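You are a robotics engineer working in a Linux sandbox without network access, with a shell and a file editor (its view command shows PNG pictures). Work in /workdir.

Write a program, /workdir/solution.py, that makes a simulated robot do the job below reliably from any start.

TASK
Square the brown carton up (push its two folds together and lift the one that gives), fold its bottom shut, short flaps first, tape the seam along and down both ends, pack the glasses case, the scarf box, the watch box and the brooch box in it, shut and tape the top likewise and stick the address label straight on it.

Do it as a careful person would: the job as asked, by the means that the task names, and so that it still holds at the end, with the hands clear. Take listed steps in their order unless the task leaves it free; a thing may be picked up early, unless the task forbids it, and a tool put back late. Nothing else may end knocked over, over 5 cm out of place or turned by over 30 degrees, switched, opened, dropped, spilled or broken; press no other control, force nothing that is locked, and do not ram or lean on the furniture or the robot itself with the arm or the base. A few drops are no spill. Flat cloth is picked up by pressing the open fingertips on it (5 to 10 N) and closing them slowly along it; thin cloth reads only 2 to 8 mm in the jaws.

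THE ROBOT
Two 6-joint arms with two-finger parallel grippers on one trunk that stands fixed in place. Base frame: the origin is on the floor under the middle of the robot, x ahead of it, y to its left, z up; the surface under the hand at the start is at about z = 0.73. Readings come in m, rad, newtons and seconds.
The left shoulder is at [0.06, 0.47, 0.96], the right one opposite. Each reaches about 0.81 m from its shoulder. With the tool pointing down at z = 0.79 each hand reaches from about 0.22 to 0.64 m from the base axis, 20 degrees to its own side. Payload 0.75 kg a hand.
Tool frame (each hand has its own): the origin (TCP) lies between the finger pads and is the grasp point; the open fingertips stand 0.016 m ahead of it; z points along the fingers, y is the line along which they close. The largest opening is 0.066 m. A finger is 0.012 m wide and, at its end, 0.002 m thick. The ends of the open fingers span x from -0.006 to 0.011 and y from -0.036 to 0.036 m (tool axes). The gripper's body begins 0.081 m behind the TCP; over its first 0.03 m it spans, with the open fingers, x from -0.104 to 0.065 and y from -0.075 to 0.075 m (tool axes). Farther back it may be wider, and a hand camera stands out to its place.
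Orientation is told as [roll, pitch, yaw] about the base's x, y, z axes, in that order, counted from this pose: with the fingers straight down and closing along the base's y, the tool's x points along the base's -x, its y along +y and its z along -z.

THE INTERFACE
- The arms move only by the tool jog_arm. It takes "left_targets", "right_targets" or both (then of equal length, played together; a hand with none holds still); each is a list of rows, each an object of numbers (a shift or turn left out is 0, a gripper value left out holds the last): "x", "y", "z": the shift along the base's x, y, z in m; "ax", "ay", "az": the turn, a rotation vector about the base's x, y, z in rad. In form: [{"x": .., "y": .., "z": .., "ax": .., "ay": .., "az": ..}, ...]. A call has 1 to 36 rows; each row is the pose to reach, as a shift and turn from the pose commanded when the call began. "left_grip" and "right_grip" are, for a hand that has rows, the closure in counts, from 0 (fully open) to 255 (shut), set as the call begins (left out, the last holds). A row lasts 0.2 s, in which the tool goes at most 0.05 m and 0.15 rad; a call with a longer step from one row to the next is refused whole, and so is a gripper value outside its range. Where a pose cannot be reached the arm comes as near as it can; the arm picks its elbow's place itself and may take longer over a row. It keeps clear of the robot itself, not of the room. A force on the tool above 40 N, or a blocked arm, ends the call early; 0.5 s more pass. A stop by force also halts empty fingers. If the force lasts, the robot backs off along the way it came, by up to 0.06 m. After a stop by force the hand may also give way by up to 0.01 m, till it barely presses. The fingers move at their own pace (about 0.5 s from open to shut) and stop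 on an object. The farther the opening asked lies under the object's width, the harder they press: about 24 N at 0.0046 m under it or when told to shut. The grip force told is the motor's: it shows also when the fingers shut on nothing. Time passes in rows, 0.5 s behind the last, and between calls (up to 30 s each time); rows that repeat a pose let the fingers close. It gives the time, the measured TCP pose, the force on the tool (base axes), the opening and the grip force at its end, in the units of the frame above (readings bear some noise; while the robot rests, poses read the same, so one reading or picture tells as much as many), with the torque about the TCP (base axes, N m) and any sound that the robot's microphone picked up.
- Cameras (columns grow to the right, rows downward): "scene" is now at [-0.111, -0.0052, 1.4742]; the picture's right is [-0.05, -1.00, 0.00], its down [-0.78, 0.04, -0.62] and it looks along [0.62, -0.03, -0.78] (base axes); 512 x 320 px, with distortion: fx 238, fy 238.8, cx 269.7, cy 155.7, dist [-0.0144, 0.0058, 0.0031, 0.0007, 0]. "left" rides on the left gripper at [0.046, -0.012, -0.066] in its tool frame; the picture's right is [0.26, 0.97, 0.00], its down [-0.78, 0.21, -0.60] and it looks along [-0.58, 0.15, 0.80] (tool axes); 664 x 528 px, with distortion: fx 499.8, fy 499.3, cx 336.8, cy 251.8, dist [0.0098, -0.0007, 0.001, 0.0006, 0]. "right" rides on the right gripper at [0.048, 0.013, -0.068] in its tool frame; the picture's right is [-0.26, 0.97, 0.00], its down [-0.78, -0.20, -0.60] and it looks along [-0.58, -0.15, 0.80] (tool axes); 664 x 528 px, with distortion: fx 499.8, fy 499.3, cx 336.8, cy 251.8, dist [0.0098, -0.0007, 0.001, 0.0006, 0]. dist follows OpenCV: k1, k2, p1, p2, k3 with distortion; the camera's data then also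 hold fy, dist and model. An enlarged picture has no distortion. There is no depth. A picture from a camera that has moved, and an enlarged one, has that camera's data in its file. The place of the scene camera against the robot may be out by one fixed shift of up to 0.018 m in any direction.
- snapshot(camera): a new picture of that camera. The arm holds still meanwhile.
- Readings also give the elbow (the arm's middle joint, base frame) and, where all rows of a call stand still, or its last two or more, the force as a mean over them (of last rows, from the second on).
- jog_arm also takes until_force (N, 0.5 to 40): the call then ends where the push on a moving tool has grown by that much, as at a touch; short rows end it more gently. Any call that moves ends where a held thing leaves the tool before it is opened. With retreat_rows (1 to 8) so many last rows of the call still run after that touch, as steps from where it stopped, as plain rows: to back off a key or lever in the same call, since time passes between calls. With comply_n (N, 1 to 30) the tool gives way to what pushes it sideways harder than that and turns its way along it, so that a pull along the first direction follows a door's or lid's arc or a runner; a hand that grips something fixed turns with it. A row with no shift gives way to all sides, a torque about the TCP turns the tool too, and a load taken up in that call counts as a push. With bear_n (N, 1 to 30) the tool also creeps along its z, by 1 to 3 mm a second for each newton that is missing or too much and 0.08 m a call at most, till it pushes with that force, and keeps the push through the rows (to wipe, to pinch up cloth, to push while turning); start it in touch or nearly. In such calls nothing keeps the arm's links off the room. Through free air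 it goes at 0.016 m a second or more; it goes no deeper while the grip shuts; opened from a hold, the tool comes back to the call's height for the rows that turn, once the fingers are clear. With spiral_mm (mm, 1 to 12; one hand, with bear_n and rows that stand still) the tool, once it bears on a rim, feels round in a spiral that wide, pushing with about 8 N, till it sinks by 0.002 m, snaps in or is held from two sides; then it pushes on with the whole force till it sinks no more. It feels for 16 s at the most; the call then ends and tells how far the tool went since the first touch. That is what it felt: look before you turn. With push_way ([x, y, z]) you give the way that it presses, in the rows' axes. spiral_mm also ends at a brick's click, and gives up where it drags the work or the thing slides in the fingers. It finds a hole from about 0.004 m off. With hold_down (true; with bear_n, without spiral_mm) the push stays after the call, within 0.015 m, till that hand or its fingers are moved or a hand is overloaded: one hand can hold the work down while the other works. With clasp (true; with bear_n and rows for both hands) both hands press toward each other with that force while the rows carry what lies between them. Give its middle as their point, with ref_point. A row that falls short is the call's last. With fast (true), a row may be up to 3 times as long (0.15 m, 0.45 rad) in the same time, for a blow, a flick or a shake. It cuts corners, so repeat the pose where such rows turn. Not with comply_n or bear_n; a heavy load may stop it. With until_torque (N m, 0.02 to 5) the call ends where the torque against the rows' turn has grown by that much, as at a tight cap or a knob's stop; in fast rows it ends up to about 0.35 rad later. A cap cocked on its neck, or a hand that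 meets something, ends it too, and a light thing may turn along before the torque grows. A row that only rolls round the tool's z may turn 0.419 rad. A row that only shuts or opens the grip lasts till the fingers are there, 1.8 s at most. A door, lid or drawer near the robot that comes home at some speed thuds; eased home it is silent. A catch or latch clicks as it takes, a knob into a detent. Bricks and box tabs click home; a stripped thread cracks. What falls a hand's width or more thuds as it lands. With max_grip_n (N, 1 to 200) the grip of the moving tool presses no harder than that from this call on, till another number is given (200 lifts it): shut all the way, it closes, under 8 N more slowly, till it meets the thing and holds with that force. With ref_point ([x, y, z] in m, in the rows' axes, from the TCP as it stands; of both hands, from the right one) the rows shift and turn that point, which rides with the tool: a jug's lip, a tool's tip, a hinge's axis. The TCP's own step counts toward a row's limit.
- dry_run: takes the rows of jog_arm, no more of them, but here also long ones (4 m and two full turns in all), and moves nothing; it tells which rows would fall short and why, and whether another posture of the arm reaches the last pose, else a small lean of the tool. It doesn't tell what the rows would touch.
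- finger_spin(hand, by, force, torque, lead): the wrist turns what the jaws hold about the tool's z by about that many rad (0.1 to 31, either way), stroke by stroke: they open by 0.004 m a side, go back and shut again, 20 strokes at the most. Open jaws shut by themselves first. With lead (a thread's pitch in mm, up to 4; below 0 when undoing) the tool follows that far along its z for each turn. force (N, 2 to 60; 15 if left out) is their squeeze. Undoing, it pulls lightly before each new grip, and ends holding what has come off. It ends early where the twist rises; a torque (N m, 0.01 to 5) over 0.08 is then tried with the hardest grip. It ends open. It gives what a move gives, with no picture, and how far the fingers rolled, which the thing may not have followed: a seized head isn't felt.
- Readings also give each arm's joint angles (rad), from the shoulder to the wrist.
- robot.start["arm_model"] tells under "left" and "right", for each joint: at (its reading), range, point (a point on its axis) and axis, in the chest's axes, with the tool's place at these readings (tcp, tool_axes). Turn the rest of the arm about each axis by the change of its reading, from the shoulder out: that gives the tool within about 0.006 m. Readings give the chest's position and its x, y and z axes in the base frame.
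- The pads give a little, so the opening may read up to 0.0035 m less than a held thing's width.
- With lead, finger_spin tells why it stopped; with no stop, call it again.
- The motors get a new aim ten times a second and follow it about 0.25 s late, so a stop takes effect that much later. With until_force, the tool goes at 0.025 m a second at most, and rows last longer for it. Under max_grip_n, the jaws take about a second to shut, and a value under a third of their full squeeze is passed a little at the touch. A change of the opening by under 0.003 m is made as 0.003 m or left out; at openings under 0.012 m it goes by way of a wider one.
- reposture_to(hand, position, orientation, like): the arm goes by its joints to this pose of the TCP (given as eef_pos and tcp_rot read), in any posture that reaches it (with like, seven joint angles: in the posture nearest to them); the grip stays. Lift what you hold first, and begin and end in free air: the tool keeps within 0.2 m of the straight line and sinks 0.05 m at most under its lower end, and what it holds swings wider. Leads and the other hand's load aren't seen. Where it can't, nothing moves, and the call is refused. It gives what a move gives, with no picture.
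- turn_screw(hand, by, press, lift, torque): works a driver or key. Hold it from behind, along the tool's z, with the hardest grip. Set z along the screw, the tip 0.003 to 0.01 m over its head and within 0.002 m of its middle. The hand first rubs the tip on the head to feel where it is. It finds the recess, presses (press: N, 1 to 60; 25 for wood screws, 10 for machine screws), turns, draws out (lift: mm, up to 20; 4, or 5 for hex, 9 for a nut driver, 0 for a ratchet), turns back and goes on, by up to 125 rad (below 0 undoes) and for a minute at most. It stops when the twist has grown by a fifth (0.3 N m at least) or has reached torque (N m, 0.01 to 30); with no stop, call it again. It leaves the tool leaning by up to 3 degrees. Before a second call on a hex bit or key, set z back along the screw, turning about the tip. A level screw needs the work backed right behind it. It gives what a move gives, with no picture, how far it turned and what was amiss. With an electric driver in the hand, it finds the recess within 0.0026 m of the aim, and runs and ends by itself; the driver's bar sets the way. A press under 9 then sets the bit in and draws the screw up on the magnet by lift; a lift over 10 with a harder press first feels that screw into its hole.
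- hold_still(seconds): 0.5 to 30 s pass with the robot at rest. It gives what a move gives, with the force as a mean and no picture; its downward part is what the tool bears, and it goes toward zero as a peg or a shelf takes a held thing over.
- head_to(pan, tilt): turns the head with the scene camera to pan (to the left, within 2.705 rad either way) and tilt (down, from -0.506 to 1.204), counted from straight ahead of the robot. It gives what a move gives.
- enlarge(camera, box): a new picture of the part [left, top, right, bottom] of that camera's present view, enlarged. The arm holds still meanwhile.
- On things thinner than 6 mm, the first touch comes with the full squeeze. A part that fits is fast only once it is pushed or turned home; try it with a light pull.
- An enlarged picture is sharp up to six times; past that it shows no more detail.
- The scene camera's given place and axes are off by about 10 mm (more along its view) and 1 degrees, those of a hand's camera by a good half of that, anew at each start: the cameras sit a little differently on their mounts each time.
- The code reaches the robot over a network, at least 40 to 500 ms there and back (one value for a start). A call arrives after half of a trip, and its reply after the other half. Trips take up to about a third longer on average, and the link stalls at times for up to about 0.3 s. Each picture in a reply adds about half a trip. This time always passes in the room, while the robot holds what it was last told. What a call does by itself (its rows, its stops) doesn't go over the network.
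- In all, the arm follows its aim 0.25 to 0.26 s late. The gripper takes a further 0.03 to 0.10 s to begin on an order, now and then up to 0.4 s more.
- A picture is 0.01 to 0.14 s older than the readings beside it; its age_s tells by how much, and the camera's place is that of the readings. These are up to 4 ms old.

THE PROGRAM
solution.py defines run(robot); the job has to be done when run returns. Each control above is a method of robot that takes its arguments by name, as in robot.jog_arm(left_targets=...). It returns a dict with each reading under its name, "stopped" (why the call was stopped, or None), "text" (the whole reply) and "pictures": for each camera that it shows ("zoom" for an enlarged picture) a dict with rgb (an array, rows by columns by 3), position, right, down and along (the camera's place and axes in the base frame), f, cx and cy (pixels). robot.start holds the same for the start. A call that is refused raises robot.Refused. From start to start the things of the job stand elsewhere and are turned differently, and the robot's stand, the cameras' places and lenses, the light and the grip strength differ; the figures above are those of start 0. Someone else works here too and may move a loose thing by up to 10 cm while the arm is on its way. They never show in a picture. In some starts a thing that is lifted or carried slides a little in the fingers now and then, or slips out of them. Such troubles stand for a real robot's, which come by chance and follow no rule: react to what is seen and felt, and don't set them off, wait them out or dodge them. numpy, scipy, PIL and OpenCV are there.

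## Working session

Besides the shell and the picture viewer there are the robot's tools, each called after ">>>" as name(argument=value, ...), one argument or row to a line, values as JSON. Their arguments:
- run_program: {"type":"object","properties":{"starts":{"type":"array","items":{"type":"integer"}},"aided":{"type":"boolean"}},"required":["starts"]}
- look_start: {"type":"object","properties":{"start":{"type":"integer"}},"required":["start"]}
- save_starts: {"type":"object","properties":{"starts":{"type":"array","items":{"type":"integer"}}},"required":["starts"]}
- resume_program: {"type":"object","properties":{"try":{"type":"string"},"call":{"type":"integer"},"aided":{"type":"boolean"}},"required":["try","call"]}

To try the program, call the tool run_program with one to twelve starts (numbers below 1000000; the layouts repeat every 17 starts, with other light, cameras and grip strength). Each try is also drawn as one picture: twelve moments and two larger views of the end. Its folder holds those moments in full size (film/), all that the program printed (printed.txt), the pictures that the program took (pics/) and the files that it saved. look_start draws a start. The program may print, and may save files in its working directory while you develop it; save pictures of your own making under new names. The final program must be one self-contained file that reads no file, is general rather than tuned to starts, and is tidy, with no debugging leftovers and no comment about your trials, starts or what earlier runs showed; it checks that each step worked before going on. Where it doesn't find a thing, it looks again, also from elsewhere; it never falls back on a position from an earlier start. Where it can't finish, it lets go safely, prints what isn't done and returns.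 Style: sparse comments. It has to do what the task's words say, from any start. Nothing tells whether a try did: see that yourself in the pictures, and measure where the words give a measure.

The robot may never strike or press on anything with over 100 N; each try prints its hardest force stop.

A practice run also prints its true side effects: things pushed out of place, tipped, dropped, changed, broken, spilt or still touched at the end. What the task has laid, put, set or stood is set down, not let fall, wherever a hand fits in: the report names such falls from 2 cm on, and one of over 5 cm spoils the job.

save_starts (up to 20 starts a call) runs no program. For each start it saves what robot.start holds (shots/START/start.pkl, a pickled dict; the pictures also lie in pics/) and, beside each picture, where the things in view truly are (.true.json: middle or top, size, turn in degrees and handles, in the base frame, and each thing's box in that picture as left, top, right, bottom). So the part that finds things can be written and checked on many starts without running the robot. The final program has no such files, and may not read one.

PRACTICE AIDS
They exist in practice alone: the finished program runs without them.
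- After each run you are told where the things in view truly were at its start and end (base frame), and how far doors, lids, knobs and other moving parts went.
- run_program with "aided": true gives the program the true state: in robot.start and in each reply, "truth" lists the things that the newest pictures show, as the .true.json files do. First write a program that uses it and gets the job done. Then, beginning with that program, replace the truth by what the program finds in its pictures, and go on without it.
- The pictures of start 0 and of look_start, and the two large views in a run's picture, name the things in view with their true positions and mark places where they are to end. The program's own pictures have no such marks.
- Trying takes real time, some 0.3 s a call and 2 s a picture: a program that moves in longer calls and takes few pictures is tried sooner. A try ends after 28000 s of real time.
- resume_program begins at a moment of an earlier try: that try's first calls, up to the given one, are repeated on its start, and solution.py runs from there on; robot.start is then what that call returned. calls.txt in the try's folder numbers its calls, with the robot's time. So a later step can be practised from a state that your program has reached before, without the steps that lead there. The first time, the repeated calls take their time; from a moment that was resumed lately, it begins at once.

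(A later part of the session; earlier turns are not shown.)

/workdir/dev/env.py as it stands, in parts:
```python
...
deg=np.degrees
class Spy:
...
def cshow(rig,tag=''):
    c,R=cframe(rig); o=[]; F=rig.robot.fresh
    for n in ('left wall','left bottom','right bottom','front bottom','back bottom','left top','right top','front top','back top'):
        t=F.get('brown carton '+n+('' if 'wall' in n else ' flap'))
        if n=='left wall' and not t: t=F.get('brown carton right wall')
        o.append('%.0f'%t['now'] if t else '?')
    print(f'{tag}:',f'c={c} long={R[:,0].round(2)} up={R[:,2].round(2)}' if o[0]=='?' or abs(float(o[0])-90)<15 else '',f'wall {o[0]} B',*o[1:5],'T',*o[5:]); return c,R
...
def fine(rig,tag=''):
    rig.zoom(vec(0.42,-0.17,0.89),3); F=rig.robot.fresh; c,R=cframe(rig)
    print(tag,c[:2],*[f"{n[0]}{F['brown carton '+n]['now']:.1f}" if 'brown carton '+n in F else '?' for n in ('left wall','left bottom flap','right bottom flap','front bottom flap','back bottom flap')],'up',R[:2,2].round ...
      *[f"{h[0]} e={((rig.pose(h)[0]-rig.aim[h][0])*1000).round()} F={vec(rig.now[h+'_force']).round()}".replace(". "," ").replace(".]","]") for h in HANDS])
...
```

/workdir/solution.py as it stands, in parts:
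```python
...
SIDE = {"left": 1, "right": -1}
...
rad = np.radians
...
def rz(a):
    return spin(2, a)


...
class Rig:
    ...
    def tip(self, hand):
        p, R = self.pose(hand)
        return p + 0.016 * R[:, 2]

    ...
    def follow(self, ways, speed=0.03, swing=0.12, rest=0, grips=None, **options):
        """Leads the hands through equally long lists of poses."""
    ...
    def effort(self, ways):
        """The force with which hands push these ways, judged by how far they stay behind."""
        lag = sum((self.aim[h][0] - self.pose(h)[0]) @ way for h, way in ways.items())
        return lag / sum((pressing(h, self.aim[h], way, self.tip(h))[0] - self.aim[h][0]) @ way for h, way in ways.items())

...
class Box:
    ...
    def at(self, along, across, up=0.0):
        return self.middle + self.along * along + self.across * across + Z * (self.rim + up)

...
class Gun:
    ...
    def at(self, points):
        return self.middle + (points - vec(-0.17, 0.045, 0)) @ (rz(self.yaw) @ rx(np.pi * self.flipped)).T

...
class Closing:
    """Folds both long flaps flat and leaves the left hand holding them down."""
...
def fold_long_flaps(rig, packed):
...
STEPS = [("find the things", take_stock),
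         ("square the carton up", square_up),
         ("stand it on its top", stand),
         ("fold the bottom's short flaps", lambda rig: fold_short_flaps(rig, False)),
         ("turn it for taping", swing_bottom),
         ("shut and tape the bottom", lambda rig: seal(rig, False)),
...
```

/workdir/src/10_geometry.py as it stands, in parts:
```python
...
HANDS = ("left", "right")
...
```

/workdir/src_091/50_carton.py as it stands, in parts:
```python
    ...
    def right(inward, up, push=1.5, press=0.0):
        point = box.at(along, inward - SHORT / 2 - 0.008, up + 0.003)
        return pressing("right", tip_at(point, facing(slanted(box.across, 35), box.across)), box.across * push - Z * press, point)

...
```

View /workdir/v/ends129.png

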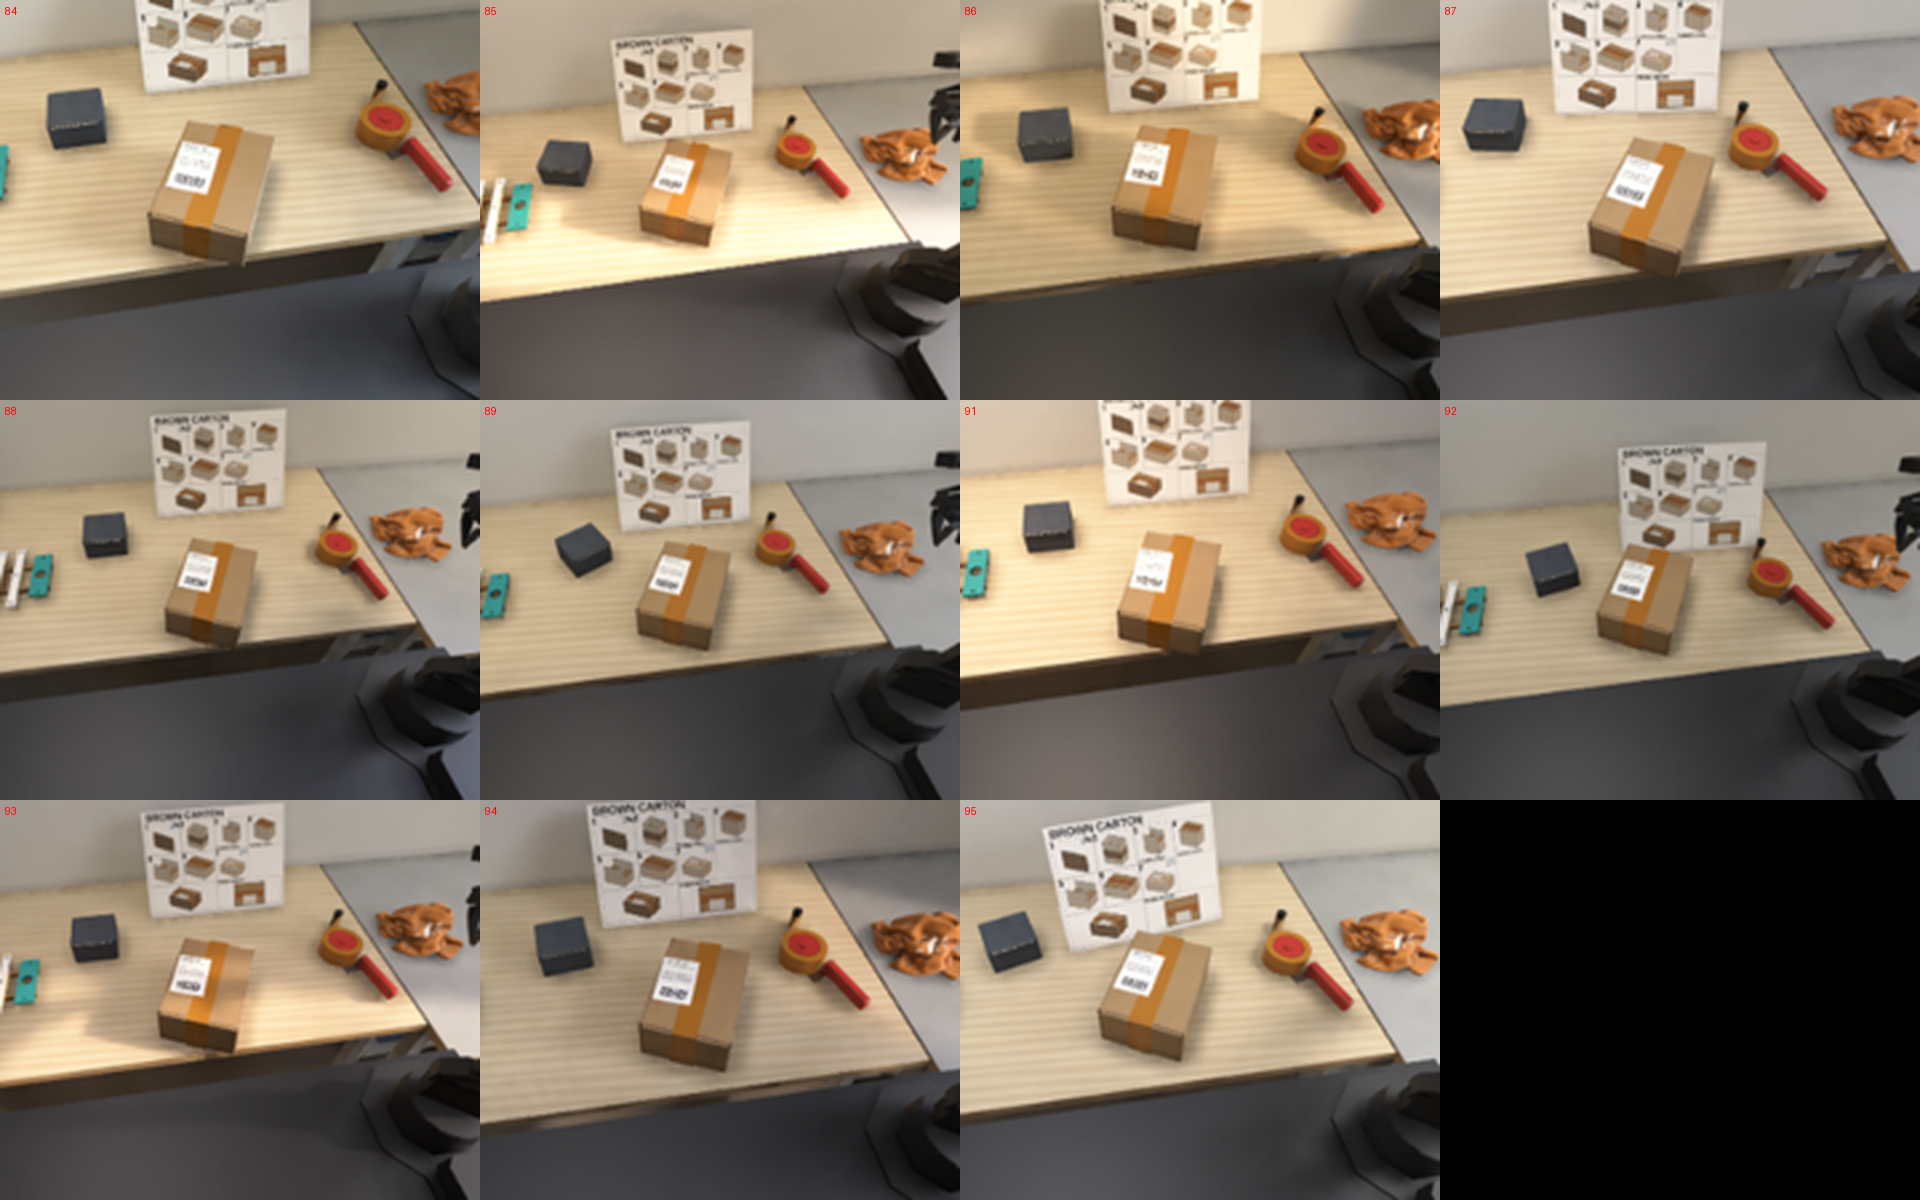

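```bash
cd /workdir && cat dev/stub.py; echo ----; cat dev/step.py; echo ----; cat dev/job.py; echo ----; cat dev/env.py; echo ----; cat src/20_rig.py
```

```text
import sys,contextlib,traceback
sys.path.insert(0,'/workdir/dev')
def run(robot):
    with open('log.txt','w',buffering=1) as f, contextlib.redirect_stdout(f):
        try:
            import step
            step.run(robot)
        except Exception: print('CRASH',traceback.format_exc()[-900:])
    L=open('log.txt').read().splitlines()
    print(*[l[:250] for l in ([l for l in L if l.startswith('MARK')][-1:]+[l for l in L if l.startswith(('FAILED','CRASH','label '))])],sep='\n')
----
import job
def run(robot):
    job.run(robot)
----
from env import *
import env,traceback
VERBOSE=0
def run(robot,upto=99,stage=None):
    rig=begin(robot); rig.verbose=VERBOSE; rig.showfit=0; rig.blocks.update(ROOM)
    if stage is not None: rig.stage=stage
    for i,(name,step) in enumerate(env.STEPS[:upto]):
        if i<getattr(rig,'stage',0): continue
        t=time.process_time()
        if not attempt(rig,step): print('FAILED',name); return
        rig.stage=i+1; mark(rig,f'{i}:{name.replace(" ","_")} cpu {time.process_time()-t:.0f}')
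----
"""dev harness: loads src/*.py into this namespace and adds state saving and truth"""
import glob,os,pickle,time,sys
for _f in sorted(glob.glob('/workdir/src/*.py')): exec(compile(open(_f).read(),_f,'exec'))
np.set_printoptions(precision=3,suppress=True,linewidth=170)
deg=np.degrees
class Spy:
    def __init__(s,robot):
        s._r=robot; s.start=robot.start; s.Refused=robot.Refused; s.n=0; s.truth={}; s.fresh={}; s.last=robot.start; s.log=[]; s._take(robot.start)
    def _take(s,r):
        if 'left_eef_pos' in r: s.last=r
        for t in r.get('truth') or []: s.truth[t['name']]=t
        if r.get('truth') and r.get('pictures'): s.fresh={t['name']:t for t in r['truth']}
    def __getattr__(s,k):
        f=getattr(s._r,k)
        def g(**kw):
            s.n+=1
            try: r=f(**kw)
            except s.Refused as e: print(f'   [{s.n}] REFUSED {k}',str(e)[:200]); raise
            s._take(r)
            extra=[l for l in r['text'].split('\n') if l and not l.startswith(('time','left_','right_','chest','head','left joints','right joints','stops so far','hardest'))]
            if extra and k not in('snapshot','enlarge','head_to'): print(f'   [{s.n}]>>',' | '.join(extra).replace('the force on the tool changed by as much as was asked; the commanded pose now lies on the row\'s line, as far along as the tool got','touch')[:200])
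            if r.get('stopped') and 'left_force' in r: print('     F',r['left_force'],r['right_force'],'qL',r['left_joint angles'],'qR',r['right_joint angles'])
            return r
        return g
def _key(r): return vec(r['time'],*r['left_eef_pos'],*r['right_eef_pos'])
def mark(rig,name):
    spy=rig.robot; rig.now=spy.hold_still(seconds=0.5)
    d={k:v for k,v in rig.__dict__.items() if k!='robot'}
    pickle.dump((d,spy.n,spy.truth),open('/workdir/state/%s.pkl'%'_'.join(map(str,_key(rig.now))),'wb')); print(f'MARK {name} call {spy.n} t={rig.now["time"]}')
def begin(robot,cls=None):
    spy=Spy(robot); cls=cls or Rig
    if robot.start['time']==0: return cls(spy)
    me=_key(robot.start); c=[]
    for f in glob.glob('/workdir/state/*.pkl'):
        d=abs(vec([float(x) for x in os.path.basename(f)[:-4].split('_')])-me)
        if d[1:].max()<0.02 and d[0]<30: c.append((round(d[1:].max()*1000+d[0],1),-os.path.getmtime(f),f))
    d,spy.n,t=pickle.load(open(min(c)[2],'rb')); spy.truth={**t,**spy.truth}; print('resumed, mismatch',min(c)[0])
    rig=cls.__new__(cls); rig.__dict__.update(d); rig.robot=spy; rig.now=robot.start
    rig.rips=getattr(rig,'rips',0); rig.contrast=getattr(rig,'contrast',0.046); rig.home=getattr(rig,'home',None)
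    if 'drift' not in d:
        rig.drift={h:np.zeros(6) for h in HANDS}; rig.trim={h:np.zeros(6) for h in HANDS}; rig.weight={h:(0.,np.zeros(3)) for h in HANDS}
    return rig
def say(rig,tag='',hs=HANDS):
    for h in hs:
        p,R=rig.pose(h)
        print(f"[{rig.robot.n}] {tag} {h[0]} p={p} e={((p-rig.aim[h][0])*1000).round()} er={deg(rotvec(R@rig.aim[h][1].T)).round()} F={vec(rig.now[h+'_force']).round()} w={rig.width(h)}".replace(". "," ").replace(".]","]").replace("  "," "))
def cframe(rig):
    """carton centre and axes (to left wall, to back wall, to top) from the newest truth"""
    T={k.replace('brown carton','').strip():v for k,v in rig.robot.fresh.items() if k.startswith('brown carton')}
    M={'':(0,-.0867,0),'back wall':(0,.0867,0),'left wall':(.1218,0,0),'right wall':(-.1218,0,0)}
    a=[];w=[]
    for k,v in M.items():
        if k in T: a.append(v); w.append(T[k]['centre'])
    for s,m in (('front',(0,-.0867,.051)),('back',(0,.0867,.051)),('left',(.1218,0,.047)),('right',(-.1218,0,.047))):
        for e,g in (('top',1),('bottom',-1)):
            k=f'{s} {e} flap'
            if k in T: a.append((m[0],m[1],m[2]*g)); w.append(T[k]['pivot'])
    if len(a)<3: return np.zeros(3),np.eye(3)
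    a=vec(a);w=vec(w); R=Rotation.align_vectors(w-w.mean(0),a-a.mean(0))[0].as_matrix()
    return w.mean(0)-R@a.mean(0),R
def cshow(rig,tag=''):
    c,R=cframe(rig); o=[]; F=rig.robot.fresh
    for n in ('left wall','left bottom','right bottom','front bottom','back bottom','left top','right top','front top','back top'):
        t=F.get('brown carton '+n+('' if 'wall' in n else ' flap'))
        if n=='left wall' and not t: t=F.get('brown carton right wall')
        o.append('%.0f'%t['now'] if t else '?')
    print(f'{tag}:',f'c={c} long={R[:,0].round(2)} up={R[:,2].round(2)}' if o[0]=='?' or abs(float(o[0])-90)<15 else '',f'wall {o[0]} B',*o[1:5],'T',*o[5:]); return c,R
def _note(rig,tag,times=2.2):
    rig.zoom(vec(0.42,-0.17,0.87),times)
    if tag in('touch','lifted','in','dragged'): print(tag,end=' ')
    else: cshow(rig,tag)
    if getattr(rig,'verbose',1): say(rig,'')
    if tag in('touch','lifted','in','out','dragged'):
        h=[h for h in HANDS if norm(rig.aim[h][0]-PARK[h][0])>.05]; say(rig,'',h)
        near=[t for n,t in rig.robot.fresh.items() if n in ITEMS and h and norm(vec(t['centre'])-rig.pose(h[0])[0])<.1]
        if tag in('lifted','in'): print('     ',*[f"{t['name'][:5]} {t['centre']} {t['yaw']} tilt {t['tilt']}" for t in near])
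Rig.note=_note
def now(rig,n):
    t=rig.robot.fresh.get('brown carton '+n) or rig.robot.truth.get('brown carton '+n); return t['now']
def gshow(tp,tag=''):
    rig,box=tp.rig,tp.box
    rig.zoom(box.at(0,0,0.03),2.0)
    g=rig.robot.fresh.get('red tape gun')
    o,G=rig.gun; p,R=rig.pose('right'); B=np.c_[box.along,box.across,Z]; t=''
    if g:
        d=vec(g['centre'])-g['handles'][0]; M=R@slipped(rig.gun,rock=tp.rock)[1]
        def res(x):
            A=M@turn(x); return np.r_[(A@vec(.0934,.017,0)-d)/.0004,(deg(np.arccos(A[2,2]))-g['tilt'])/.3,wrap(bearing(A[:,0])-rad(g['yaw']))*norm(A[:2,0])/.003,x[0]/.2]
        x=least_squares(res,np.zeros(3)).x; A=M@turn(x)
        ro=vec(g['handles'][0])+A@vec(.234,-.032,0); c,C=cframe(rig)
        al=C[:,0]*np.sign(C[:,0]@box.along); up=C[:,2]*np.sign(C[2,2]); T=np.c_[al,np.cross(up,al),up]
        t=f"TRUE {((T.T@(ro-c)-Z*.0505)*1000).round()} err {deg(x).round()} axis {deg(T.T@A[:,2])[::2].round()} box {(c[:2]*1000).round()}"
        if getattr(rig,'handcam',0):
            v=rig.look('right'); rig.hc=getattr(rig,'hc',[])+[(tag,v.rgb,R.T@A,R.T@(ro-p))]; pickle.dump(rig.hc,open('hc.pkl','wb'))
    print(f"   {tag} w{rig.width('right')*1000:.1f} n {(tp.where()*1000).round()} rock {deg(tp.rock):.1f} {t}".replace(". "," ").replace(".]","]"))
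def true_feeder(rig):
    l=rig.robot.truth['address label']; a=rad(l['yaw']); f=vec(l['centre'])+heading(a+np.pi/2)*0.026
    return [block(f,a,.06,.059,.805),block(l['centre'],a,.038,.057,.806)]
def ishow(rig):
    for n in SIZES:
        t=rig.robot.fresh.get(n)
        if t: print('   ',n[:5],t['centre'],t['yaw'],t['tilt'],end=';')
    print()
def lshow(rig,tag,cam='left'):
    p,R=rig.pose(cam); rig.zoom(p+R[:,2]*0.05,5); l=rig.robot.fresh.get('address label')
    print(tag,'tip',p+R[:,2]*.016,'w',rig.width('left'),l and (l['centre'],l['yaw'],l['tilt'],l['foot_top_z']))

_search=Rig.search
def _s(rig,what,spot,point,times,free=()):
    n=[0]
    def sp(v):
        n[0]+=1; r=spot(v)
        if not r: print(f'   [{rig.robot.n}] miss {what} #{n[0]}',getattr(env_last,'v',''))
        return r
    r=_search(rig,what,sp,point,times,free)
    if what=='carton' and getattr(rig,'showfit',1) and not rig.gun: print(f'   fit {r.middle[:2]} {deg(r.yaw):.0f}',r.flaps.round() if hasattr(r,'flaps') else round(deg(r.angle)),env_last.v)
    return r
Rig.search=_s
class env_last: v=''
_likeness=likeness
def likeness(*a):
    r=_likeness(*a); env_last.v=vec(r).round(3); return r
_edge_match=edge_match
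def edge_match(*a):
    r=_edge_match(*a); env_last.v=vec(r).round(3); env_last.all.append(env_last.v[0]); return r
env_last.all=[]

def gauge(rig):
    """rigid map truth -> my frame, from items and gun on the table"""
    if not hasattr(rig,'gau'):
        a=[];b=[]
        for n in ITEMS+['address label']:
            t=rig.robot.truth.get(n)
            if t and n in rig.things: a.append(t['centre'][:2]); b.append(rig.things[n].middle[:2])
        t=rig.robot.truth['red tape gun']; g=rig.things['tape gun']
        a+=[t['handles'][0][:2]]*3; b+=[g.at(vec(-.234,.032,0))[:2]]*3
        a=vec(a);b=vec(b);A=a-a.mean(0);B=b-b.mean(0); th=np.arctan2((A[:,0]*B[:,1]-A[:,1]*B[:,0]).sum(),(A*B).sum())
        R=rz(th); rig.gau=R,np.r_[b.mean(0),0]-R@np.r_[a.mean(0),0]
        print('gauge',deg(th).round(2),rig.gau[1],'res',((a@R[:2,:2].T+rig.gau[1][:2]-b)*1000).round().ravel())
    return rig.gau
def fine(rig,tag=''):
    rig.zoom(vec(0.42,-0.17,0.89),3); F=rig.robot.fresh; c,R=cframe(rig)
    print(tag,c[:2],*[f"{n[0]}{F['brown carton '+n]['now']:.1f}" if 'brown carton '+n in F else '?' for n in ('left wall','left bottom flap','right bottom flap','front bottom flap','back bottom flap')],'up',R[:2,2].round(3),
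      *[f"{h[0]} e={((rig.pose(h)[0]-rig.aim[h][0])*1000).round()} F={vec(rig.now[h+'_force']).round()}".replace(". "," ").replace(".]","]") for h in HANDS])
def revive(robot,run,name,k=0):
    """rig from a named mark of a run, for a resume at a later call"""
    import vis
    rig=vis.saved(run,[i for i,m in enumerate(vis.marks(run)) if m[0].startswith(name)][k]); rig.robot=Spy(robot); rig.now=robot.start; rig.verbose=0; rig.showfit=0
    for h in HANDS: rig.adopt(h); rig.unsure.add(h)
    return rig
----


# Cameras

class View:
    """A picture with the place and axes (right, down, along) of its camera."""

    shares, weight = None, 1.0

    def __init__(self, picture):
        self.rgb = np.ascontiguousarray(picture["rgb"], np.uint8)
        self.place = vec(picture["position"])
        u, _, v = np.linalg.svd(np.c_[picture["right"], picture["down"], picture["along"]])
        self.axes = u @ v
        self.focal = vec(picture["f"], picture.get("fy", picture["f"]))
        self.middle = vec(picture["cx"], picture["cy"])
        self.dist = vec(picture.get("dist", np.zeros(5)))

    def pixel(self, points):
        d = (np.asarray(points, float) - self.place) @ self.axes
        x, y = np.moveaxis(np.clip(d[..., :2] / np.maximum(d[..., 2:], 1e-3), -2, 2), -1, 0)
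        k1, k2, p1, p2, k3 = self.dist
        r = x * x + y * y
        g = 1 + k1 * r + k2 * r ** 2 + k3 * r ** 3
        bent = [x * g + 2 * p1 * x * y + p2 * (r + 2 * x * x), y * g + 2 * p2 * x * y + p1 * (r + 2 * y * y)]
        return np.stack(bent, -1) * self.focal + self.middle

    def sees(self, points, margin=2):
        uv = self.pixel(points)
        return ((uv > margin) & (uv < vec(self.rgb.shape[1::-1]) - 1 - margin)).all(-1)

    def sample(self, grid, image=None):
        uv = self.pixel(grid).astype(np.float32)
        return cv2.remap(self.rgb if image is None else image, uv[..., 0], uv[..., 1], cv2.INTER_LINEAR)


def plane(origin, down, right, rows, cols):
    return origin + np.arange(rows)[:, None, None] * down + np.arange(cols)[:, None] * right


# Motion

ROOM = {"table": block((0, 0), 0, 3, 3, TABLE), "platform": block((-0.81, 0), 0, 1, 1, 0.85),
        "mast": block((-1, 0), 0, 1, 0.25, 2),
        "left base": block((0.06, 0.47), 0, 0.06, 0.06, 0.98), "right base": block((0.06, -0.47), 0, 0.06, 0.06, 0.98)}
PARK = {"left": (vec(0.32, 0.5, 1.02), DOWN), "right": (vec(0.3, -0.64, 1.02), DOWN)}


class Rig:
    """Moves the arms in true coordinates and takes pictures with corrected cameras."""

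    def __init__(self, robot):
        self.robot, self.now = robot, robot.start
        self.offset = {h: np.zeros(6) for h in HANDS}
        self.askew = {c: np.zeros(6) for c in HANDS + ("scene",)}
        self.sent = {h: self.reading(h) for h in HANDS}
        self.aim = dict(self.sent)
        self.trim = {h: np.zeros(6) for h in HANDS}
        self.drift = {h: np.zeros(6) for h in HANDS}
        self.weight = {h: (0.0, np.zeros(3)) for h in HANDS}
        self.unsure = set(HANDS)
        self.load = {h: () for h in HANDS}
        self.blocks = dict(ROOM, unseen=block((0, 0), 0, 3, 3, 0.82), back=block((1.66, 0), 0, 1, 3, 0.98))
        self.mount, self.overview, self.table_tint, self.things = {}, None, {}, {}
        self.rise, self.edge, self.contrast, self.rips, self.gun, self.home = np.zeros(3), 0.2, 0.05, 0, None, None
        for h in HANDS:
            view, (p, R) = View(robot.start["pictures"][h]), self.reading(h)
            self.mount[h] = R.T @ (view.place - p), R.T @ view.axes

    def reading(self, hand):
        return vec(self.now[hand + "_eef_pos"]), Rotation.from_euler("xyz", self.now[hand + "_tcp_rot"]).as_matrix() @ DOWN

    def joints(self, hand):
        return np.delete(vec(self.now[hand + "_joint angles"]), 2) + self.offset[hand]

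    def pose(self, hand):
        p, R = forward(hand, self.joints(hand))
        return p + self.rise, R

    def tip(self, hand):
        p, R = self.pose(hand)
        return p + 0.016 * R[:, 2]

    def width(self, hand):
        return self.now[hand + "_gripper_width"]

    def allowance(self, hand, q):
        """What the joints must be told beyond their aim, for their offsets, sag and friction."""
        lift = levers(hand, q, vec(-0.02, 0, -0.1))[:, 2]
        newtons, point = self.weight[hand]
        return (SAG * lift + newtons * levers(hand, q, point)[:, 2] / STIFFNESS + self.trim[hand] - self.offset[hand]
                + (FRICTION + LOAD_FRICTION * abs(lift)) * self.drift[hand])

    def adopt(self, hand):
        """Takes the read pose as the commanded one."""
        self.sent[hand], self.aim[hand] = self.reading(hand), self.pose(hand)
        self.trim[hand], self.drift[hand] = np.zeros(6), np.zeros(6)

    def follow(self, ways, speed=0.03, swing=0.12, rest=0, grips=None, **options):
        """Leads the hands through equally long lists of poses."""
        def split(starts, ends, length, angle):
            n = 1 + int(max(max(norm(b[0] - a[0]) / length, norm(rotvec(b[1] @ a[1].T)) / angle) for a, b in zip(starts, ends)))
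            return [[between(a, b, (i + 1) / n) for a, b in zip(starts, ends)] for i in range(n)]

        def told(hand, pose):
            q = inverse(hand, *pose)
            if slack(hand, pose) < -0.1:
                raise Failed(f"the {hand} hand cannot reach {pose[0].round(2)}")
            self.drift[hand] = np.clip(self.drift[hand] + (q - inverse(hand, *self.aim[hand])) / 0.003, -1, 1)
            self.aim[hand] = pose
            p, R = forward(hand, q + self.allowance(hand, q))
            return forward(hand, np.clip(inverse(hand, p - self.rise, R), np.minimum(LOWER, -UPPER), UPPER - 0.003))

        steps = [[self.sent[h] for h in ways]]
        for poses in zip(*ways.values()):
            for step in split([self.aim[h] for h in ways], poses, speed, swing):
                steps += split(steps[-1], [told(h, pose) for h, pose in zip(ways, step)], 0.0495, 0.149)
        rows = dict(zip(ways, map(list, zip(*steps))))
        rows = {h: r[1:] + r[-1:] * rest for h, r in rows.items()}
        for h, opening in (grips or {}).items():
            options[h + "_grip"] = int(round(255 * (1 - np.clip(opening / 0.066, 0, 1))))
        while any(rows.values()):
            n = min(next((i for i, (_, R) in enumerate(r) if i == 36 or norm(rotvec(R @ self.sent[h][1].T)) > 2.8), len(r))
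                    for h, r in rows.items())
            for h, r in rows.items():
                p0, R0 = self.sent[h]
                options[h + "_targets"] = [dict(zip(("x", "y", "z", "ax", "ay", "az"), np.r_[p - p0, rotvec(R @ R0.T)].tolist()))
                                           for p, R in r[:n]]
            self.now = self.robot.jog_arm(**options)
            self.rips += sum(line.count("rip") for line in self.now["text"].splitlines() if line.startswith("heard"))
            why = self.now["stopped"] or ("out of reach" if "out of reach" in self.now["text"] else None)
            if why:
                for h in ways:
                    self.adopt(h)
                    self.unsure.add(h)
                    if "left the tool" in why and (len(ways) == 1 or h + " hand" in why):
                        self.load[h], self.weight[h] = (), (0.0, np.zeros(3))
                raise Failed(why)
            for h, r in rows.items():
                self.sent[h], rows[h] = r[n - 1], r[n:]

    def lead(self, steps, **options):
        self.follow({h: [step[h] for step in steps] for h in HANDS}, **options)

    def line(self, hand, *poses, grip=None, **options):
        self.follow({hand: poses}, grips=None if grip is None else {hand: grip}, **options)

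    def shift(self, hand, by, **options):
        self.line(hand, (self.aim[hand][0] + by, self.aim[hand][1]), **options)

    def grip(self, hand, opening, rest=3, **options):
        self.line(hand, self.aim[hand], grip=opening, rest=rest, **options)
        return self.width(hand)

    def settle(self, *hands, within=0.002):
        """Takes out what is left between the aimed and the reached pose."""
        for _ in range(3):
            off = [h for h in hands if norm(self.aim[h][0] - self.pose(h)[0]) > within
                   or norm(rotvec(self.aim[h][1] @ self.pose(h)[1].T)) > 12 * within]
            if not off:
                return
            for h in off:
                miss = inverse(h, *self.aim[h]) - inverse(h, *self.pose(h))
                self.trim[h] = np.clip(self.trim[h] + miss, -0.05, 0.05)
                self.drift[h] = np.clip(self.drift[h] + miss / 0.003, -1, 1)
            self.follow({h: [self.aim[h]] for h in off}, rest=1)

    def effort(self, ways):
        """The force with which hands push these ways, judged by how far they stay behind."""
        lag = sum((self.aim[h][0] - self.pose(h)[0]) @ way for h, way in ways.items())
        return lag / sum((pressing(h, self.aim[h], way, self.tip(h))[0] - self.aim[h][0]) @ way for h, way in ways.items())

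    def resync(self, hand):
        """After a stop the commanded pose is not known exactly, so it is set anew."""
        told = self.reading(hand)
        try:
            self.now = self.robot.reposture_to(hand=hand, position=told[0].tolist(), orientation=list(self.now[hand + "_tcp_rot"]),
                                               like=list(self.now[hand + "_joint angles"]))
        except self.robot.Refused:
            return
        self.adopt(hand)
        self.sent[hand] = told
        self.unsure.discard(hand)

    def route(self, hand, goal, beside):
        other = HANDS[1 - HANDS.index(hand)]
        still = balls(other, beside, self.load[other])
        start = inverse(hand, *self.aim[hand])

        def gaps(q):
            moving = balls(hand, q, self.load[hand])
            return np.minimum(gap_to_blocks(*moving, list(self.blocks.values())), gap_between(moving, still))

        ends, rng = gaps(vec(start, goal)) - 0.004, np.random.default_rng(0)
        if gap_between(balls(hand, goal, self.load[hand]), still)[0] < -0.01:
            return None
        up, least = vec(0, -0.25, 0, 0, 0, 0), np.maximum(LOWER + 0.12, (-3, -3, 0.65, -3, -3, -3))
        lifts = [[end + up * n for end, n in zip((start, goal), ns)] for ns in ((0, 0), (0, 1), (1, 0), (1, 1), (2, 1), (1, 2), (2, 2))]
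        detours = [[np.clip(start + (goal - start) * t + up + rng.normal(0, spread, 6), least, UPPER - 0.12) for t in (0.25, 0.75)]
                   for spread in np.linspace(0.1, 0.9, 700)]
        detours.sort(key=lambda vias: np.linalg.norm(np.diff([start, *vias, goal], axis=0) * (2, 2, 2, 1, 1, 0.5), axis=1).sum())
        for vias in lifts + detours:
            q = joint_line([start, *vias, goal], 0.035)
            need = np.minimum(np.minimum(ends[0] + 0.08 * abs(q - start).max(1), ends[1] + 0.08 * abs(q - goal).max(1)), 0.02)
            heights = forward(hand, q)[0][:, 2]
            if heights.max() < max(1.45, heights[0] + 0.05) and q[:, 1].min() > LOWER[1] and (gaps(q) > need).all():
                return q
        return None

    def travel(self, goals, pace=1.0, grips=None):
        """Brings hands to poses through free air, by their joints. An arm that falls short gets a new route."""
        try:
            self.take_routes(goals, pace, grips)
        except Failed as trouble:
            if "out of reach" not in str(trouble):
                raise
            self.take_routes(goals, pace, grips)

    def take_routes(self, goals, pace, grips):
        for h in self.unsure & set(goals):
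            self.resync(h)
        for order in (list(goals), list(goals)[::-1])[:len(goals)]:
            at, routes = {h: inverse(h, *self.aim[h]) for h in HANDS}, {}
            for h in order:
                at[h] = inverse(h, *goals[h])
                routes[h] = self.route(h, at[h], at[HANDS[1 - HANDS.index(h)]])
                self.trim[h] = np.zeros(6)
            if all(q is not None for q in routes.values()):
                break
        else:
            raise Failed("no free way for the " + " and ".join(goals) + " arm")
        n, timed = 1, {}
        for h, q in routes.items():
            p, R = forward(h, q)
            cost = np.max([np.linalg.norm(np.diff(p, axis=0), axis=1) / 0.04, abs(np.diff(q, axis=0)).max(1) / 0.17,
                           Rotation.from_matrix(R[1:] @ R[:-1].transpose(0, 2, 1)).magnitude() / 0.13], 0)
            timed[h] = np.r_[0, np.cumsum(cost + 1e-9)] / pace
            n = max(n, int(timed[h][-1]) + 1)
        rows = {h: np.c_[tuple(np.interp(np.linspace(0, t[-1], n + 1)[1:], t, c) for c in routes[h].T)] for h, t in timed.items()}
        together = len(rows) == 1 or gap_between(*[balls(h, rows[h], self.load[h]) for h in HANDS]).min() > 0.02
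        for group in [list(rows)] if together else [[h] for h in rows]:
            self.follow({h: list(zip(*forward(h, rows[h]))) for h in group}, speed=0.05, swing=0.15, rest=1,
                        grips={h: g for h, g in (grips or {}).items() if h in group})

    def go(self, hand, pose, grip=None, pace=1.0):
        self.travel({hand: pose}, pace, None if grip is None else {hand: grip})

    def park(self, *hands):
        away = {h: PARK[h] for h in hands if norm(self.aim[h][0] - PARK[h][0]) > 0.03}
        if away:
            self.travel(away)

    def withdraw(self, *hands):
        """Eases off, lets go and backs the hands away along their fingers and upward, as far as they easily can."""
        for h in hands:
            self.resync(h)
            self.load[h], self.weight[h] = (), (0.0, np.zeros(3))
        for h in hands:
            p, R = self.aim[h]
            away = max(((p - R[:, 2] * back + Z * up, R) for back, up in ((0.04, 0.05), (0.07, 0), (0, 0.06), (0.03, 0))),
                       key=lambda pose: min(slack(h, pose), 0.02))
            with contextlib.suppress(Failed):
                self.grip(h, min(self.width(h) + 0.012, FULL), max_grip_n=200)
                self.line(h, away, speed=0.015)
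        self.park(*hands)

    def others(self, *names):
        return [b for name, b in self.blocks.items() if name not in names]

    def camera(self, name, given, offset=None, askew=None):
        """Where a camera truly is. Given is its told place and axes or, on a hand, the arm's read joints."""
        e = self.askew[name] if askew is None else askew
        if name == "scene":
            return given[0] + e[:3] + self.rise, turn(e[3:]) @ given[1]
        p, R = forward(name, given + (self.offset[name] if offset is None else offset))
        return p + R @ (self.mount[name][0] + e[:3]) + self.rise, R @ turn(e[3:]) @ self.mount[name][1]

    def corrected(self, name, picture):
        view = View(picture)
        view.name, view.given = name, (view.place, view.axes)
        if name != "scene":
            R = view.axes @ self.mount[name][1].T
            view.given = inverse(name, view.place - R @ self.mount[name][0], R)
        view.place, view.axes = self.camera(name, view.given)
        return view

    def look(self, name):
        return self.corrected(name, self.robot.snapshot(camera=name)["pictures"][name])

    def zoom(self, point, times):
        """An enlarged picture of the scene camera round a point."""
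        if self.overview is None:
            self.overview = self.look("scene")
        size = vec(self.overview.rgb.shape[1::-1])
        half = size / times / 2
        uv = np.clip(self.overview.pixel(point), half, size - 1 - half)
        reply = self.robot.enlarge(camera="scene", box=[int(v) for v in np.r_[uv - half, uv + half]])
        return self.corrected("scene", reply["pictures"]["zoom"])

    def glances(self, point, times, free=()):
        """Ever wider pictures of a place, then with the free hands out of the way, then from these hands."""
        yield self.zoom(point, times)
        yield self.zoom(point, times * 0.65)
        if free:
            self.park(*free)
            yield self.zoom(point, times * 0.8)
            yield self.zoom(point, 1.8)
        for hand in free:
            view = self.peer(hand, point, [point + vec(dx, SIDE[hand] * dy, up) for dx, dy, up in
                                           ((0, 0.15, 0.33), (-0.1, 0.25, 0.3), (-0.15, 0, 0.3))])
            self.park(hand)
            if view:
                yield view

    def search(self, what, spot, point, times, free=()):
        for view in self.glances(point, times, free):
            found = spot(view)
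            if found:
                return found
        raise Failed(f"the {what} is not seen as it should be")

    def peer(self, hand, target, places):
        """A picture of a point from the first of these camera places that the hand can take."""
        for place in places:
            poses = [(place - R @ self.mount[hand][0], R) for R in (facing(target - place, heading(a) + 0.01 * Z) @ self.mount[hand][1].T
                                                                    for a in np.linspace(0, 2 * np.pi, 24, endpoint=False))]
            poses.sort(key=lambda pose: abs(inverse(hand, *pose)[5]) * 0.05 - min(slack(hand, pose), 0.25))
            for pose in poses[:12]:
                if slack(hand, pose) > 0.05 and gap_to_blocks(*balls(hand, inverse(hand, *pose)), list(self.blocks.values()))[0] > 0.02:
                    self.go(hand, pose)
                    return self.look(hand)
        return None
```

```bash
cd /workdir
cat > dev/step.py <<'E'
import job,env
from env import *
def run(robot):
    def bend(self, first, poses):
        fine(self.rig,'before'); print('box',self.box.middle,deg(self.box.yaw),self.box.flaps)
        for angles in (range(first, 1, 15), [15], [30], [44], [44]):
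            ways = {h: [poses(a)[h] for a in angles] for h in poses(0)}
            self.rig.follow(ways, speed=0.012, rest=1)
            push = self.rig.effort({h: -SIDE[h] * self.box.across for h in ways})
            each=[round(self.rig.effort({h: -SIDE[h] * self.box.across}),1) for h in ways]
            self.force = np.clip(push / np.cos(rad(angles[-1])) + 0.3, 1.5, 7)
            fine(self.rig,f'a{angles[-1]} f{self.force:.1f} {each}')
            print('      tips',[((self.rig.tip(h) - self.box.at(0, 0)) @ rz(self.box.yaw)*1000).round() for h in ways])
    env.Closing.bend=bend
    env.STEPS[5]=("fold",lambda rig: fold_long_flaps(rig,False))
    job.run(robot,upto=6)
E
cp dev/stub.py solution.py
```

```text
(no output)
```

>>> run_program(
  starts=[90],
  aided=true,
)

```text
start 90: the program ran to its end; ended at 275 s after 165 calls; force stops 0; side effects: carton back bottom is still touched; carton front bottom is still touched; picture: runs/130_start90/film.png
truly, at the start (base frame, m): brown carton middle [0.487, -0.145, 0.732], turned -90.0 degrees; glasses case middle [0.453, 0.105, 0.748], turned -89.0 degrees; brown carton inside top [0.442, -0.145, 0.818], turned -90.0 degrees; scarf box middle [0.537, 0.105, 0.745], turned -92.0 degrees; watch box middle [0.367, 0.055, 0.75], turned -88.0 degrees; brooch box middle [0.369, 0.221, 0.744], turned -39.0 degrees; address label middle [0.65, 0.115, 0.805], turned -90.0 degrees; brown carton left bottom flap middle [0.397, -0.11, 0.739], turned to 0.0 degrees (shut 90.0, open 0.0); brown carton front bottom flap middle [0.393, -0.145, 0.732], turned to 0.0 degrees (shut 90.0, open 0.0); brown carton left wall middle [0.487, -0.11, 0.739], turned to 2.0 degrees (shut 90.0, open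 0.0); brown carton back bottom flap middle [0.393, -0.315, 0.742], turned to 0.0 degrees (shut 90.0, open 0.0); brown carton back wall middle [0.487, -0.315, 0.742], turned to 178.0 degrees (shut 90.0, open 0.0); brown carton left top flap middle [0.577, -0.11, 0.739], turned to 0.0 degrees (shut 90.0, open 0.0); brown carton front top flap middle [0.581, -0.145, 0.732], turned to 0.0 degrees (shut 90.0, open 0.0); brown carton back top flap middle [0.581, -0.315, 0.742], turned to 0.0 degrees (shut 90.0, open 0.0); phone bridge middle [0.567, 0.295, 0.747], turned -90.0 degrees
truly, at the end (base frame, m): brown carton middle [0.382, -0.263, 0.866], turned -23.0 degrees; glasses case middle [0.453, 0.105, 0.748], turned -89.0 degrees; brown carton inside top [0.416, -0.183, 0.911], turned -23.0 degrees; scarf box middle [0.537, 0.105, 0.745], turned -92.0 degrees; watch box middle [0.367, 0.055, 0.75], turned -88.0 degrees; brooch box middle [0.369, 0.221, 0.744], turned -39.0 degrees; address label middle [0.65, 0.115, 0.805], turned -90.0 degrees; brown carton left bottom flap middle [0.344, -0.153, 0.912], turned to 91.2 degrees (shut 90.0, open 0.0); brown carton front bottom flap middle [0.399, -0.224, 0.916], turned to 90.3 degrees (shut 90.0, open 0.0); brown carton back bottom flap middle [0.434, -0.143, 0.917], turned to 90.3 degrees (shut 90.0, open 0.0); brown carton left wall middle [0.305, -0.135, 0.866], turned to 89.8 degrees (shut 90.0, open 0.0); brown carton back wall middle [0.451, -0.104, 0.866], turned to 90.2 degrees (shut 90.0, open 0.0); brown carton right bottom flap middle [0.489, -0.214, 0.912], turned to 91.2 degrees (shut 90.0, open 0.0); brown carton left top flap middle [0.305, -0.135, 0.776], turned to 0.0 degrees (shut 90.0, open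 0.0); brown carton front top flap middle [0.385, -0.258, 0.772], turned to 7.0 degrees (shut 90.0, open 0.0); brown carton right wall middle [0.529, -0.231, 0.866], turned to 89.8 degrees (shut 90.0, open 0.0)
truly, parts that move: brown carton left bottom flap turns from 90 (shut) to 0 (open) degrees: 0 at the start, 0 to 147.8 on the way, 91.2 at the end; brown carton front bottom flap turns from 90 (shut) to 0 (open) degrees: 0 at the start, -1.5 to 90.4 on the way, 90.3 at the end; brown carton left wall turns from 90 (shut) to 0 (open) degrees: 2 at the start, 2 to 135 on the way, 89.8 at the end; brown carton back bottom flap turns from 90 (shut) to 0 (open) degrees: 0 at the start, -1.6 to 90.3 on the way, 90.3 at the end; brown carton back wall turns from 90 (shut) to 0 (open) degrees: 178 at the start, 45 to 178 on the way, 90.2 at the end; brown carton left top flap turns from 90 (shut) to 0 (open) degrees: 0 at the start, 0 to 0 on the way, 0 at the end; brown carton front top flap turns from 90 (shut) to 0 (open) degrees: 0 at the start, 0 to 9.7 on the way, 7 at the end; brown carton back top flap turns from 90 (shut) to 0 (open) degrees: 0 at the start, -5.2 to 0.8 on the way, -1.5 at the end
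MARK 5:fold cpu 2 call 165 t=274.6
```

```bash
cd /workdir && cut -c1-230 runs/130_start90/log.txt | sed -n '/MARK 2/,$p'; ls runs/130_start90/pics | tail -30
```

```text
MARK 2:stand_it_on_its_top cpu 1 call 109 t=190.0
level False [ 0.405 -0.182] l87.7 l84.8 r85.3 f-1.5 b-1.6 up [0.001 0.   ] l e=[10  1 11] F=[ 2 -2  7] r e=[ 4 -0  6] F=[-0 -2  9]
bent: c=[ 0.402 -0.182  0.866] long=[-0.03  1.    0.  ] up=[ 0.  0. -1.] wall 88 B 147 146 ? -2 T 0 -0 ? -1
shorts [77.  0. 76.  0.]: c=[ 0.401 -0.173  0.866] long=[-0.  1. -0.] up=[-0. -0. -1.] wall 88 B 98 99 -1 -1 T 0 -0 ? ?
MARK 3:fold_the_bottom's_short_flaps cpu 1 call 124 t=218.9
swung: c=[ 0.421 -0.177  0.868] long=[-0.91  0.4   0.  ] up=[-0.01 -0.01 -1.  ] wall 88 B 90 90 -0 -1 T 0 ? 1 ?
MARK 4:turn_it_for_taping cpu 1 call 136 t=239.6
before [ 0.421 -0.178] l87.7 l89.7 r89.6 f-0.2 b-1.3 up [-0. -0.] l e=[-0 -0 -8] F=[ 1 -1  2] r e=[1 1 0] F=[-3 -1 -1]
box [ 0.424 -0.176  0.   ] -22.98924496630946 [88.  0. 88.  0.]
a0 f1.5 [np.float64(1.0), np.float64(-0.2)] [ 0.422 -0.178] l87.7 l89.7 r89.6 f3.4 b3.0 up [0. 0.] l e=[  7   5 -10] F=[ 4 -2  2] r e=[ 1 -0 -0] F=[-5 -2  0]
      tips [array([ 31., 112.,  65.]), array([ 24., -92.,  75.])]
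a15 f2.5 [np.float64(2.4), np.float64(1.2)] [ 0.426 -0.176] l87.7 l89.7 r89.6 f11.1 b7.8 up [-0.001 -0.002] l e=[15 13 -6] F=[-0  5  0] r e=[ 3 -4 -1] F=[-4 -6  0]
      tips [array([ 37., 109.,  65.]), array([ 28., -78.,  71.])]
a30 f5.0 [np.float64(4.7), np.float64(1.8)] [ 0.431 -0.172] l87.7 l89.7 r89.6 f20.8 b17.0 up [0.001 0.002] l e=[ 30  25 -11] F=[ 0  8 -1] r e=[ 4 -5 -1] F=[-5 -6  2]
      tips [array([ 38., 107.,  50.]), array([ 28., -61.,  64.])]
a44 f6.7 [np.float64(5.4), np.float64(1.4)] [ 0.428 -0.176] l88.1 l89.7 r89.6 f38.1 b31.4 up [0.    0.001] l e=[38 26  3] F=[5 3 6] r e=[ 6 -6  1] F=[-4 -7  2]
      tips [array([34., 89., 46.]), array([ 27., -46.,  53.])]
a44 f6.4 [np.float64(5.4), np.float64(0.8)] [ 0.425 -0.175] l88.9 l89.7 r89.6 f40.7 b44.1 up [0.    0.001] l e=[37 26 -2] F=[1 7 3] r e=[ 8 -5  0] F=[-4 -5  2]
      tips [array([27., 81., 37.]), array([ 26., -43.,  51.])]
folded: c=[ 0.417 -0.187  0.866] long=[-0.92  0.39 -0.  ] up=[ 0.  0. -1.] wall 89 B 90 90 90 90 T ? -0 10 -5
   tips [[ 64.   5.]
 [-24.  -0.]]
held: c=[ 0.417 -0.184  0.866] long=[-0.92  0.4   0.  ] up=[ 0.  0. -1.] wall 90 B 91 91 90 90 T 0 ? 7 -2
   gap 0.97
MARK 5:fold cpu 2 call 165 t=274.6
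153_zoom.json
153_zoom.png
158_zoom.json
158_zoom.png
161_zoom.json
161_zoom.png
166_zoom.json
166_zoom.png
172_zoom.json
172_zoom.png
174_zoom.json
174_zoom.png
176_zoom.json
176_zoom.png
178_zoom.json
178_zoom.png
180_zoom.json
180_zoom.png
182_zoom.json
182_zoom.png
184_zoom.json
184_zoom.png
185_zoom.json
185_zoom.png
191_zoom.json
191_zoom.png
192_zoom.json
192_zoom.png
193_zoom.json
193_zoom.png
```

```bash
cd /workdir && cat > dev/step.py <<'E'
import job,env
from env import *
def run(robot):
    spy=Spy(robot)
    class R: pass
    rig=R(); rig.robot=spy
    r=robot.start
    for h in HANDS: print('label ',h,r[h+'_eef_pos'],r[h+'_tcp_rot'],r[h+'_force'],r[h+'_joint angles'])
    spy.snapshot(camera='left')
    spy.snapshot(camera='right')
    spy.enlarge(camera='scene',box=[220,70,412,190])
    cshow(rig,'label ')
E
```

```text
(no output)
```

>>> resume_program(
  try="129_start90",
  call=110,
  aided=true,
)

```text
start 90: the program ran to its end; ended at 230 s after 3 calls; force stops 0; side effects: carton back bottom is still touched; carton front bottom is still touched; picture: runs/131_start90/film.png
truly, at the start (base frame, m): brown carton middle [0.487, -0.145, 0.732], turned -90.0 degrees; glasses case middle [0.453, 0.105, 0.748], turned -89.0 degrees; brown carton inside top [0.442, -0.145, 0.818], turned -90.0 degrees; scarf box middle [0.537, 0.105, 0.745], turned -92.0 degrees; watch box middle [0.367, 0.055, 0.75], turned -88.0 degrees; brooch box middle [0.369, 0.221, 0.744], turned -39.0 degrees; address label middle [0.65, 0.115, 0.805], turned -90.0 degrees; brown carton left bottom flap middle [0.397, -0.11, 0.739], turned to 0.0 degrees (shut 90.0, open 0.0); brown carton front bottom flap middle [0.393, -0.145, 0.732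], turned to 0.0 degrees (shut 90.0, open 0.0); brown carton left wall middle [0.487, -0.11, 0.739], turned to 2.0 degrees (shut 90.0, open 0.0); brown carton back bottom flap middle [0.393, -0.315, 0.742], turned to 0.0 degrees (shut 90.0, open 0.0); brown carton back wall middle [0.487, -0.315, 0.742], turned to 178.0 degrees (shut 90.0, open 0.0); brown carton left top flap middle [0.577, -0.11, 0.739], turned to 0.0 degrees (shut 90.0, open 0.0); brown carton front top flap middle [0.581, -0.145, 0.732], turned to 0.0 degrees (shut 90.0, open 0.0); brown carton back top flap middle [0.581, -0.315, 0.742], turned to 0.0 degrees (shut 90.0, open 0.0); phone bridge middle [0.567, 0.295, 0.747], turned -90.0 degrees
truly, at the end (base frame, m): brown carton middle [0.386, -0.256, 0.867], turned -24.0 degrees; glasses case middle [0.453, 0.105, 0.748], turned -89.0 degrees; brown carton inside top [0.421, -0.177, 0.911], turned -24.0 degrees; scarf box middle [0.537, 0.105, 0.745], turned -92.0 degrees; watch box middle [0.367, 0.055, 0.75], turned -88.0 degrees; brooch box middle [0.369, 0.221, 0.744], turned -39.0 degrees; address label middle [0.65, 0.115, 0.805], turned -90.0 degrees; brown carton back bottom flap middle [0.459, -0.105, 0.96], turned to 7.9 degrees (shut 90.0, open 0.0); brown carton front bottom flap middle [0.389, -0.249, 0.96], turned to 10.6 degrees (shut 90.0, open 0.0); brown carton back wall middle [0.461, -0.1, 0.866], turned to 92.3 degrees (shut 90.0, open 0.0); brown carton right bottom flap middle [0.496, -0.208, 0.914], turned to 88.6 degrees (shut 90.0, open 0.0); brown carton left bottom flap middle [0.351, -0.148, 0.913], turned to 89.8 degrees (shut 90.0, open 0.0); brown carton right wall middle [0.535, -0.227, 0.867], turned to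 87.7 degrees (shut 90.0, open 0.0); brown carton left wall middle [0.312, -0.129, 0.867], turned to 87.7 degrees (shut 90.0, open 0.0); brown carton back top flap middle [0.461, -0.101, 0.773], turned to 1.1 degrees (shut 90.0, open 0.0); brown carton front top flap middle [0.386, -0.256, 0.773], turned to 0.8 degrees (shut 90.0, open 0.0)
truly, parts that move: brown carton left bottom flap turns from 90 (shut) to 0 (open) degrees: 0 at the start, 0 to 147.9 on the way, 89.8 at the end; brown carton front bottom flap turns from 90 (shut) to 0 (open) degrees: 0 at the start, -0.9 to 10.6 on the way, 10.6 at the end; brown carton left wall turns from 90 (shut) to 0 (open) degrees: 2 at the start, 2 to 135 on the way, 87.7 at the end; brown carton back bottom flap turns from 90 (shut) to 0 (open) degrees: 0 at the start, -0.6 to 7.9 on the way, 7.9 at the end; brown carton back wall turns from 90 (shut) to 0 (open) degrees: 178 at the start, 45 to 178 on the way, 92.3 at the end; brown carton left top flap turns from 90 (shut) to 0 (open) degrees: 0 at the start, 0 to 0 on the way, 0 at the end; brown carton front top flap turns from 90 (shut) to 0 (open) degrees: 0 at the start, 0 to 2.2 on the way, 0.8 at the end; brown carton back top flap turns from 90 (shut) to 0 (open) degrees: 0 at the start, -0.4 to 1.1 on the way, 1.1 at the end
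label  left [0.4908, -0.0878, 0.9975] [-0.014, -0.742, -1.187] [0.3, 4.6, 0.8] [0.845, 1.045, 0.0, 0.234, 0.264, 1.166, -0.365]
label  right [0.4132, -0.2725, 1.0033] [-0.046, 0.607, -2.035] [-5.1, -5.6, -0.4] [0.286, -0.066, 0.0, 1.963, 0.595, 0.929, 2.019]
label : c=[ 0.423 -0.178  0.867] long=[-0.91  0.42 -0.  ] up=[-0. -0. -1.] wall 88 B 90 89 11 8 T ? ? 1 1
```

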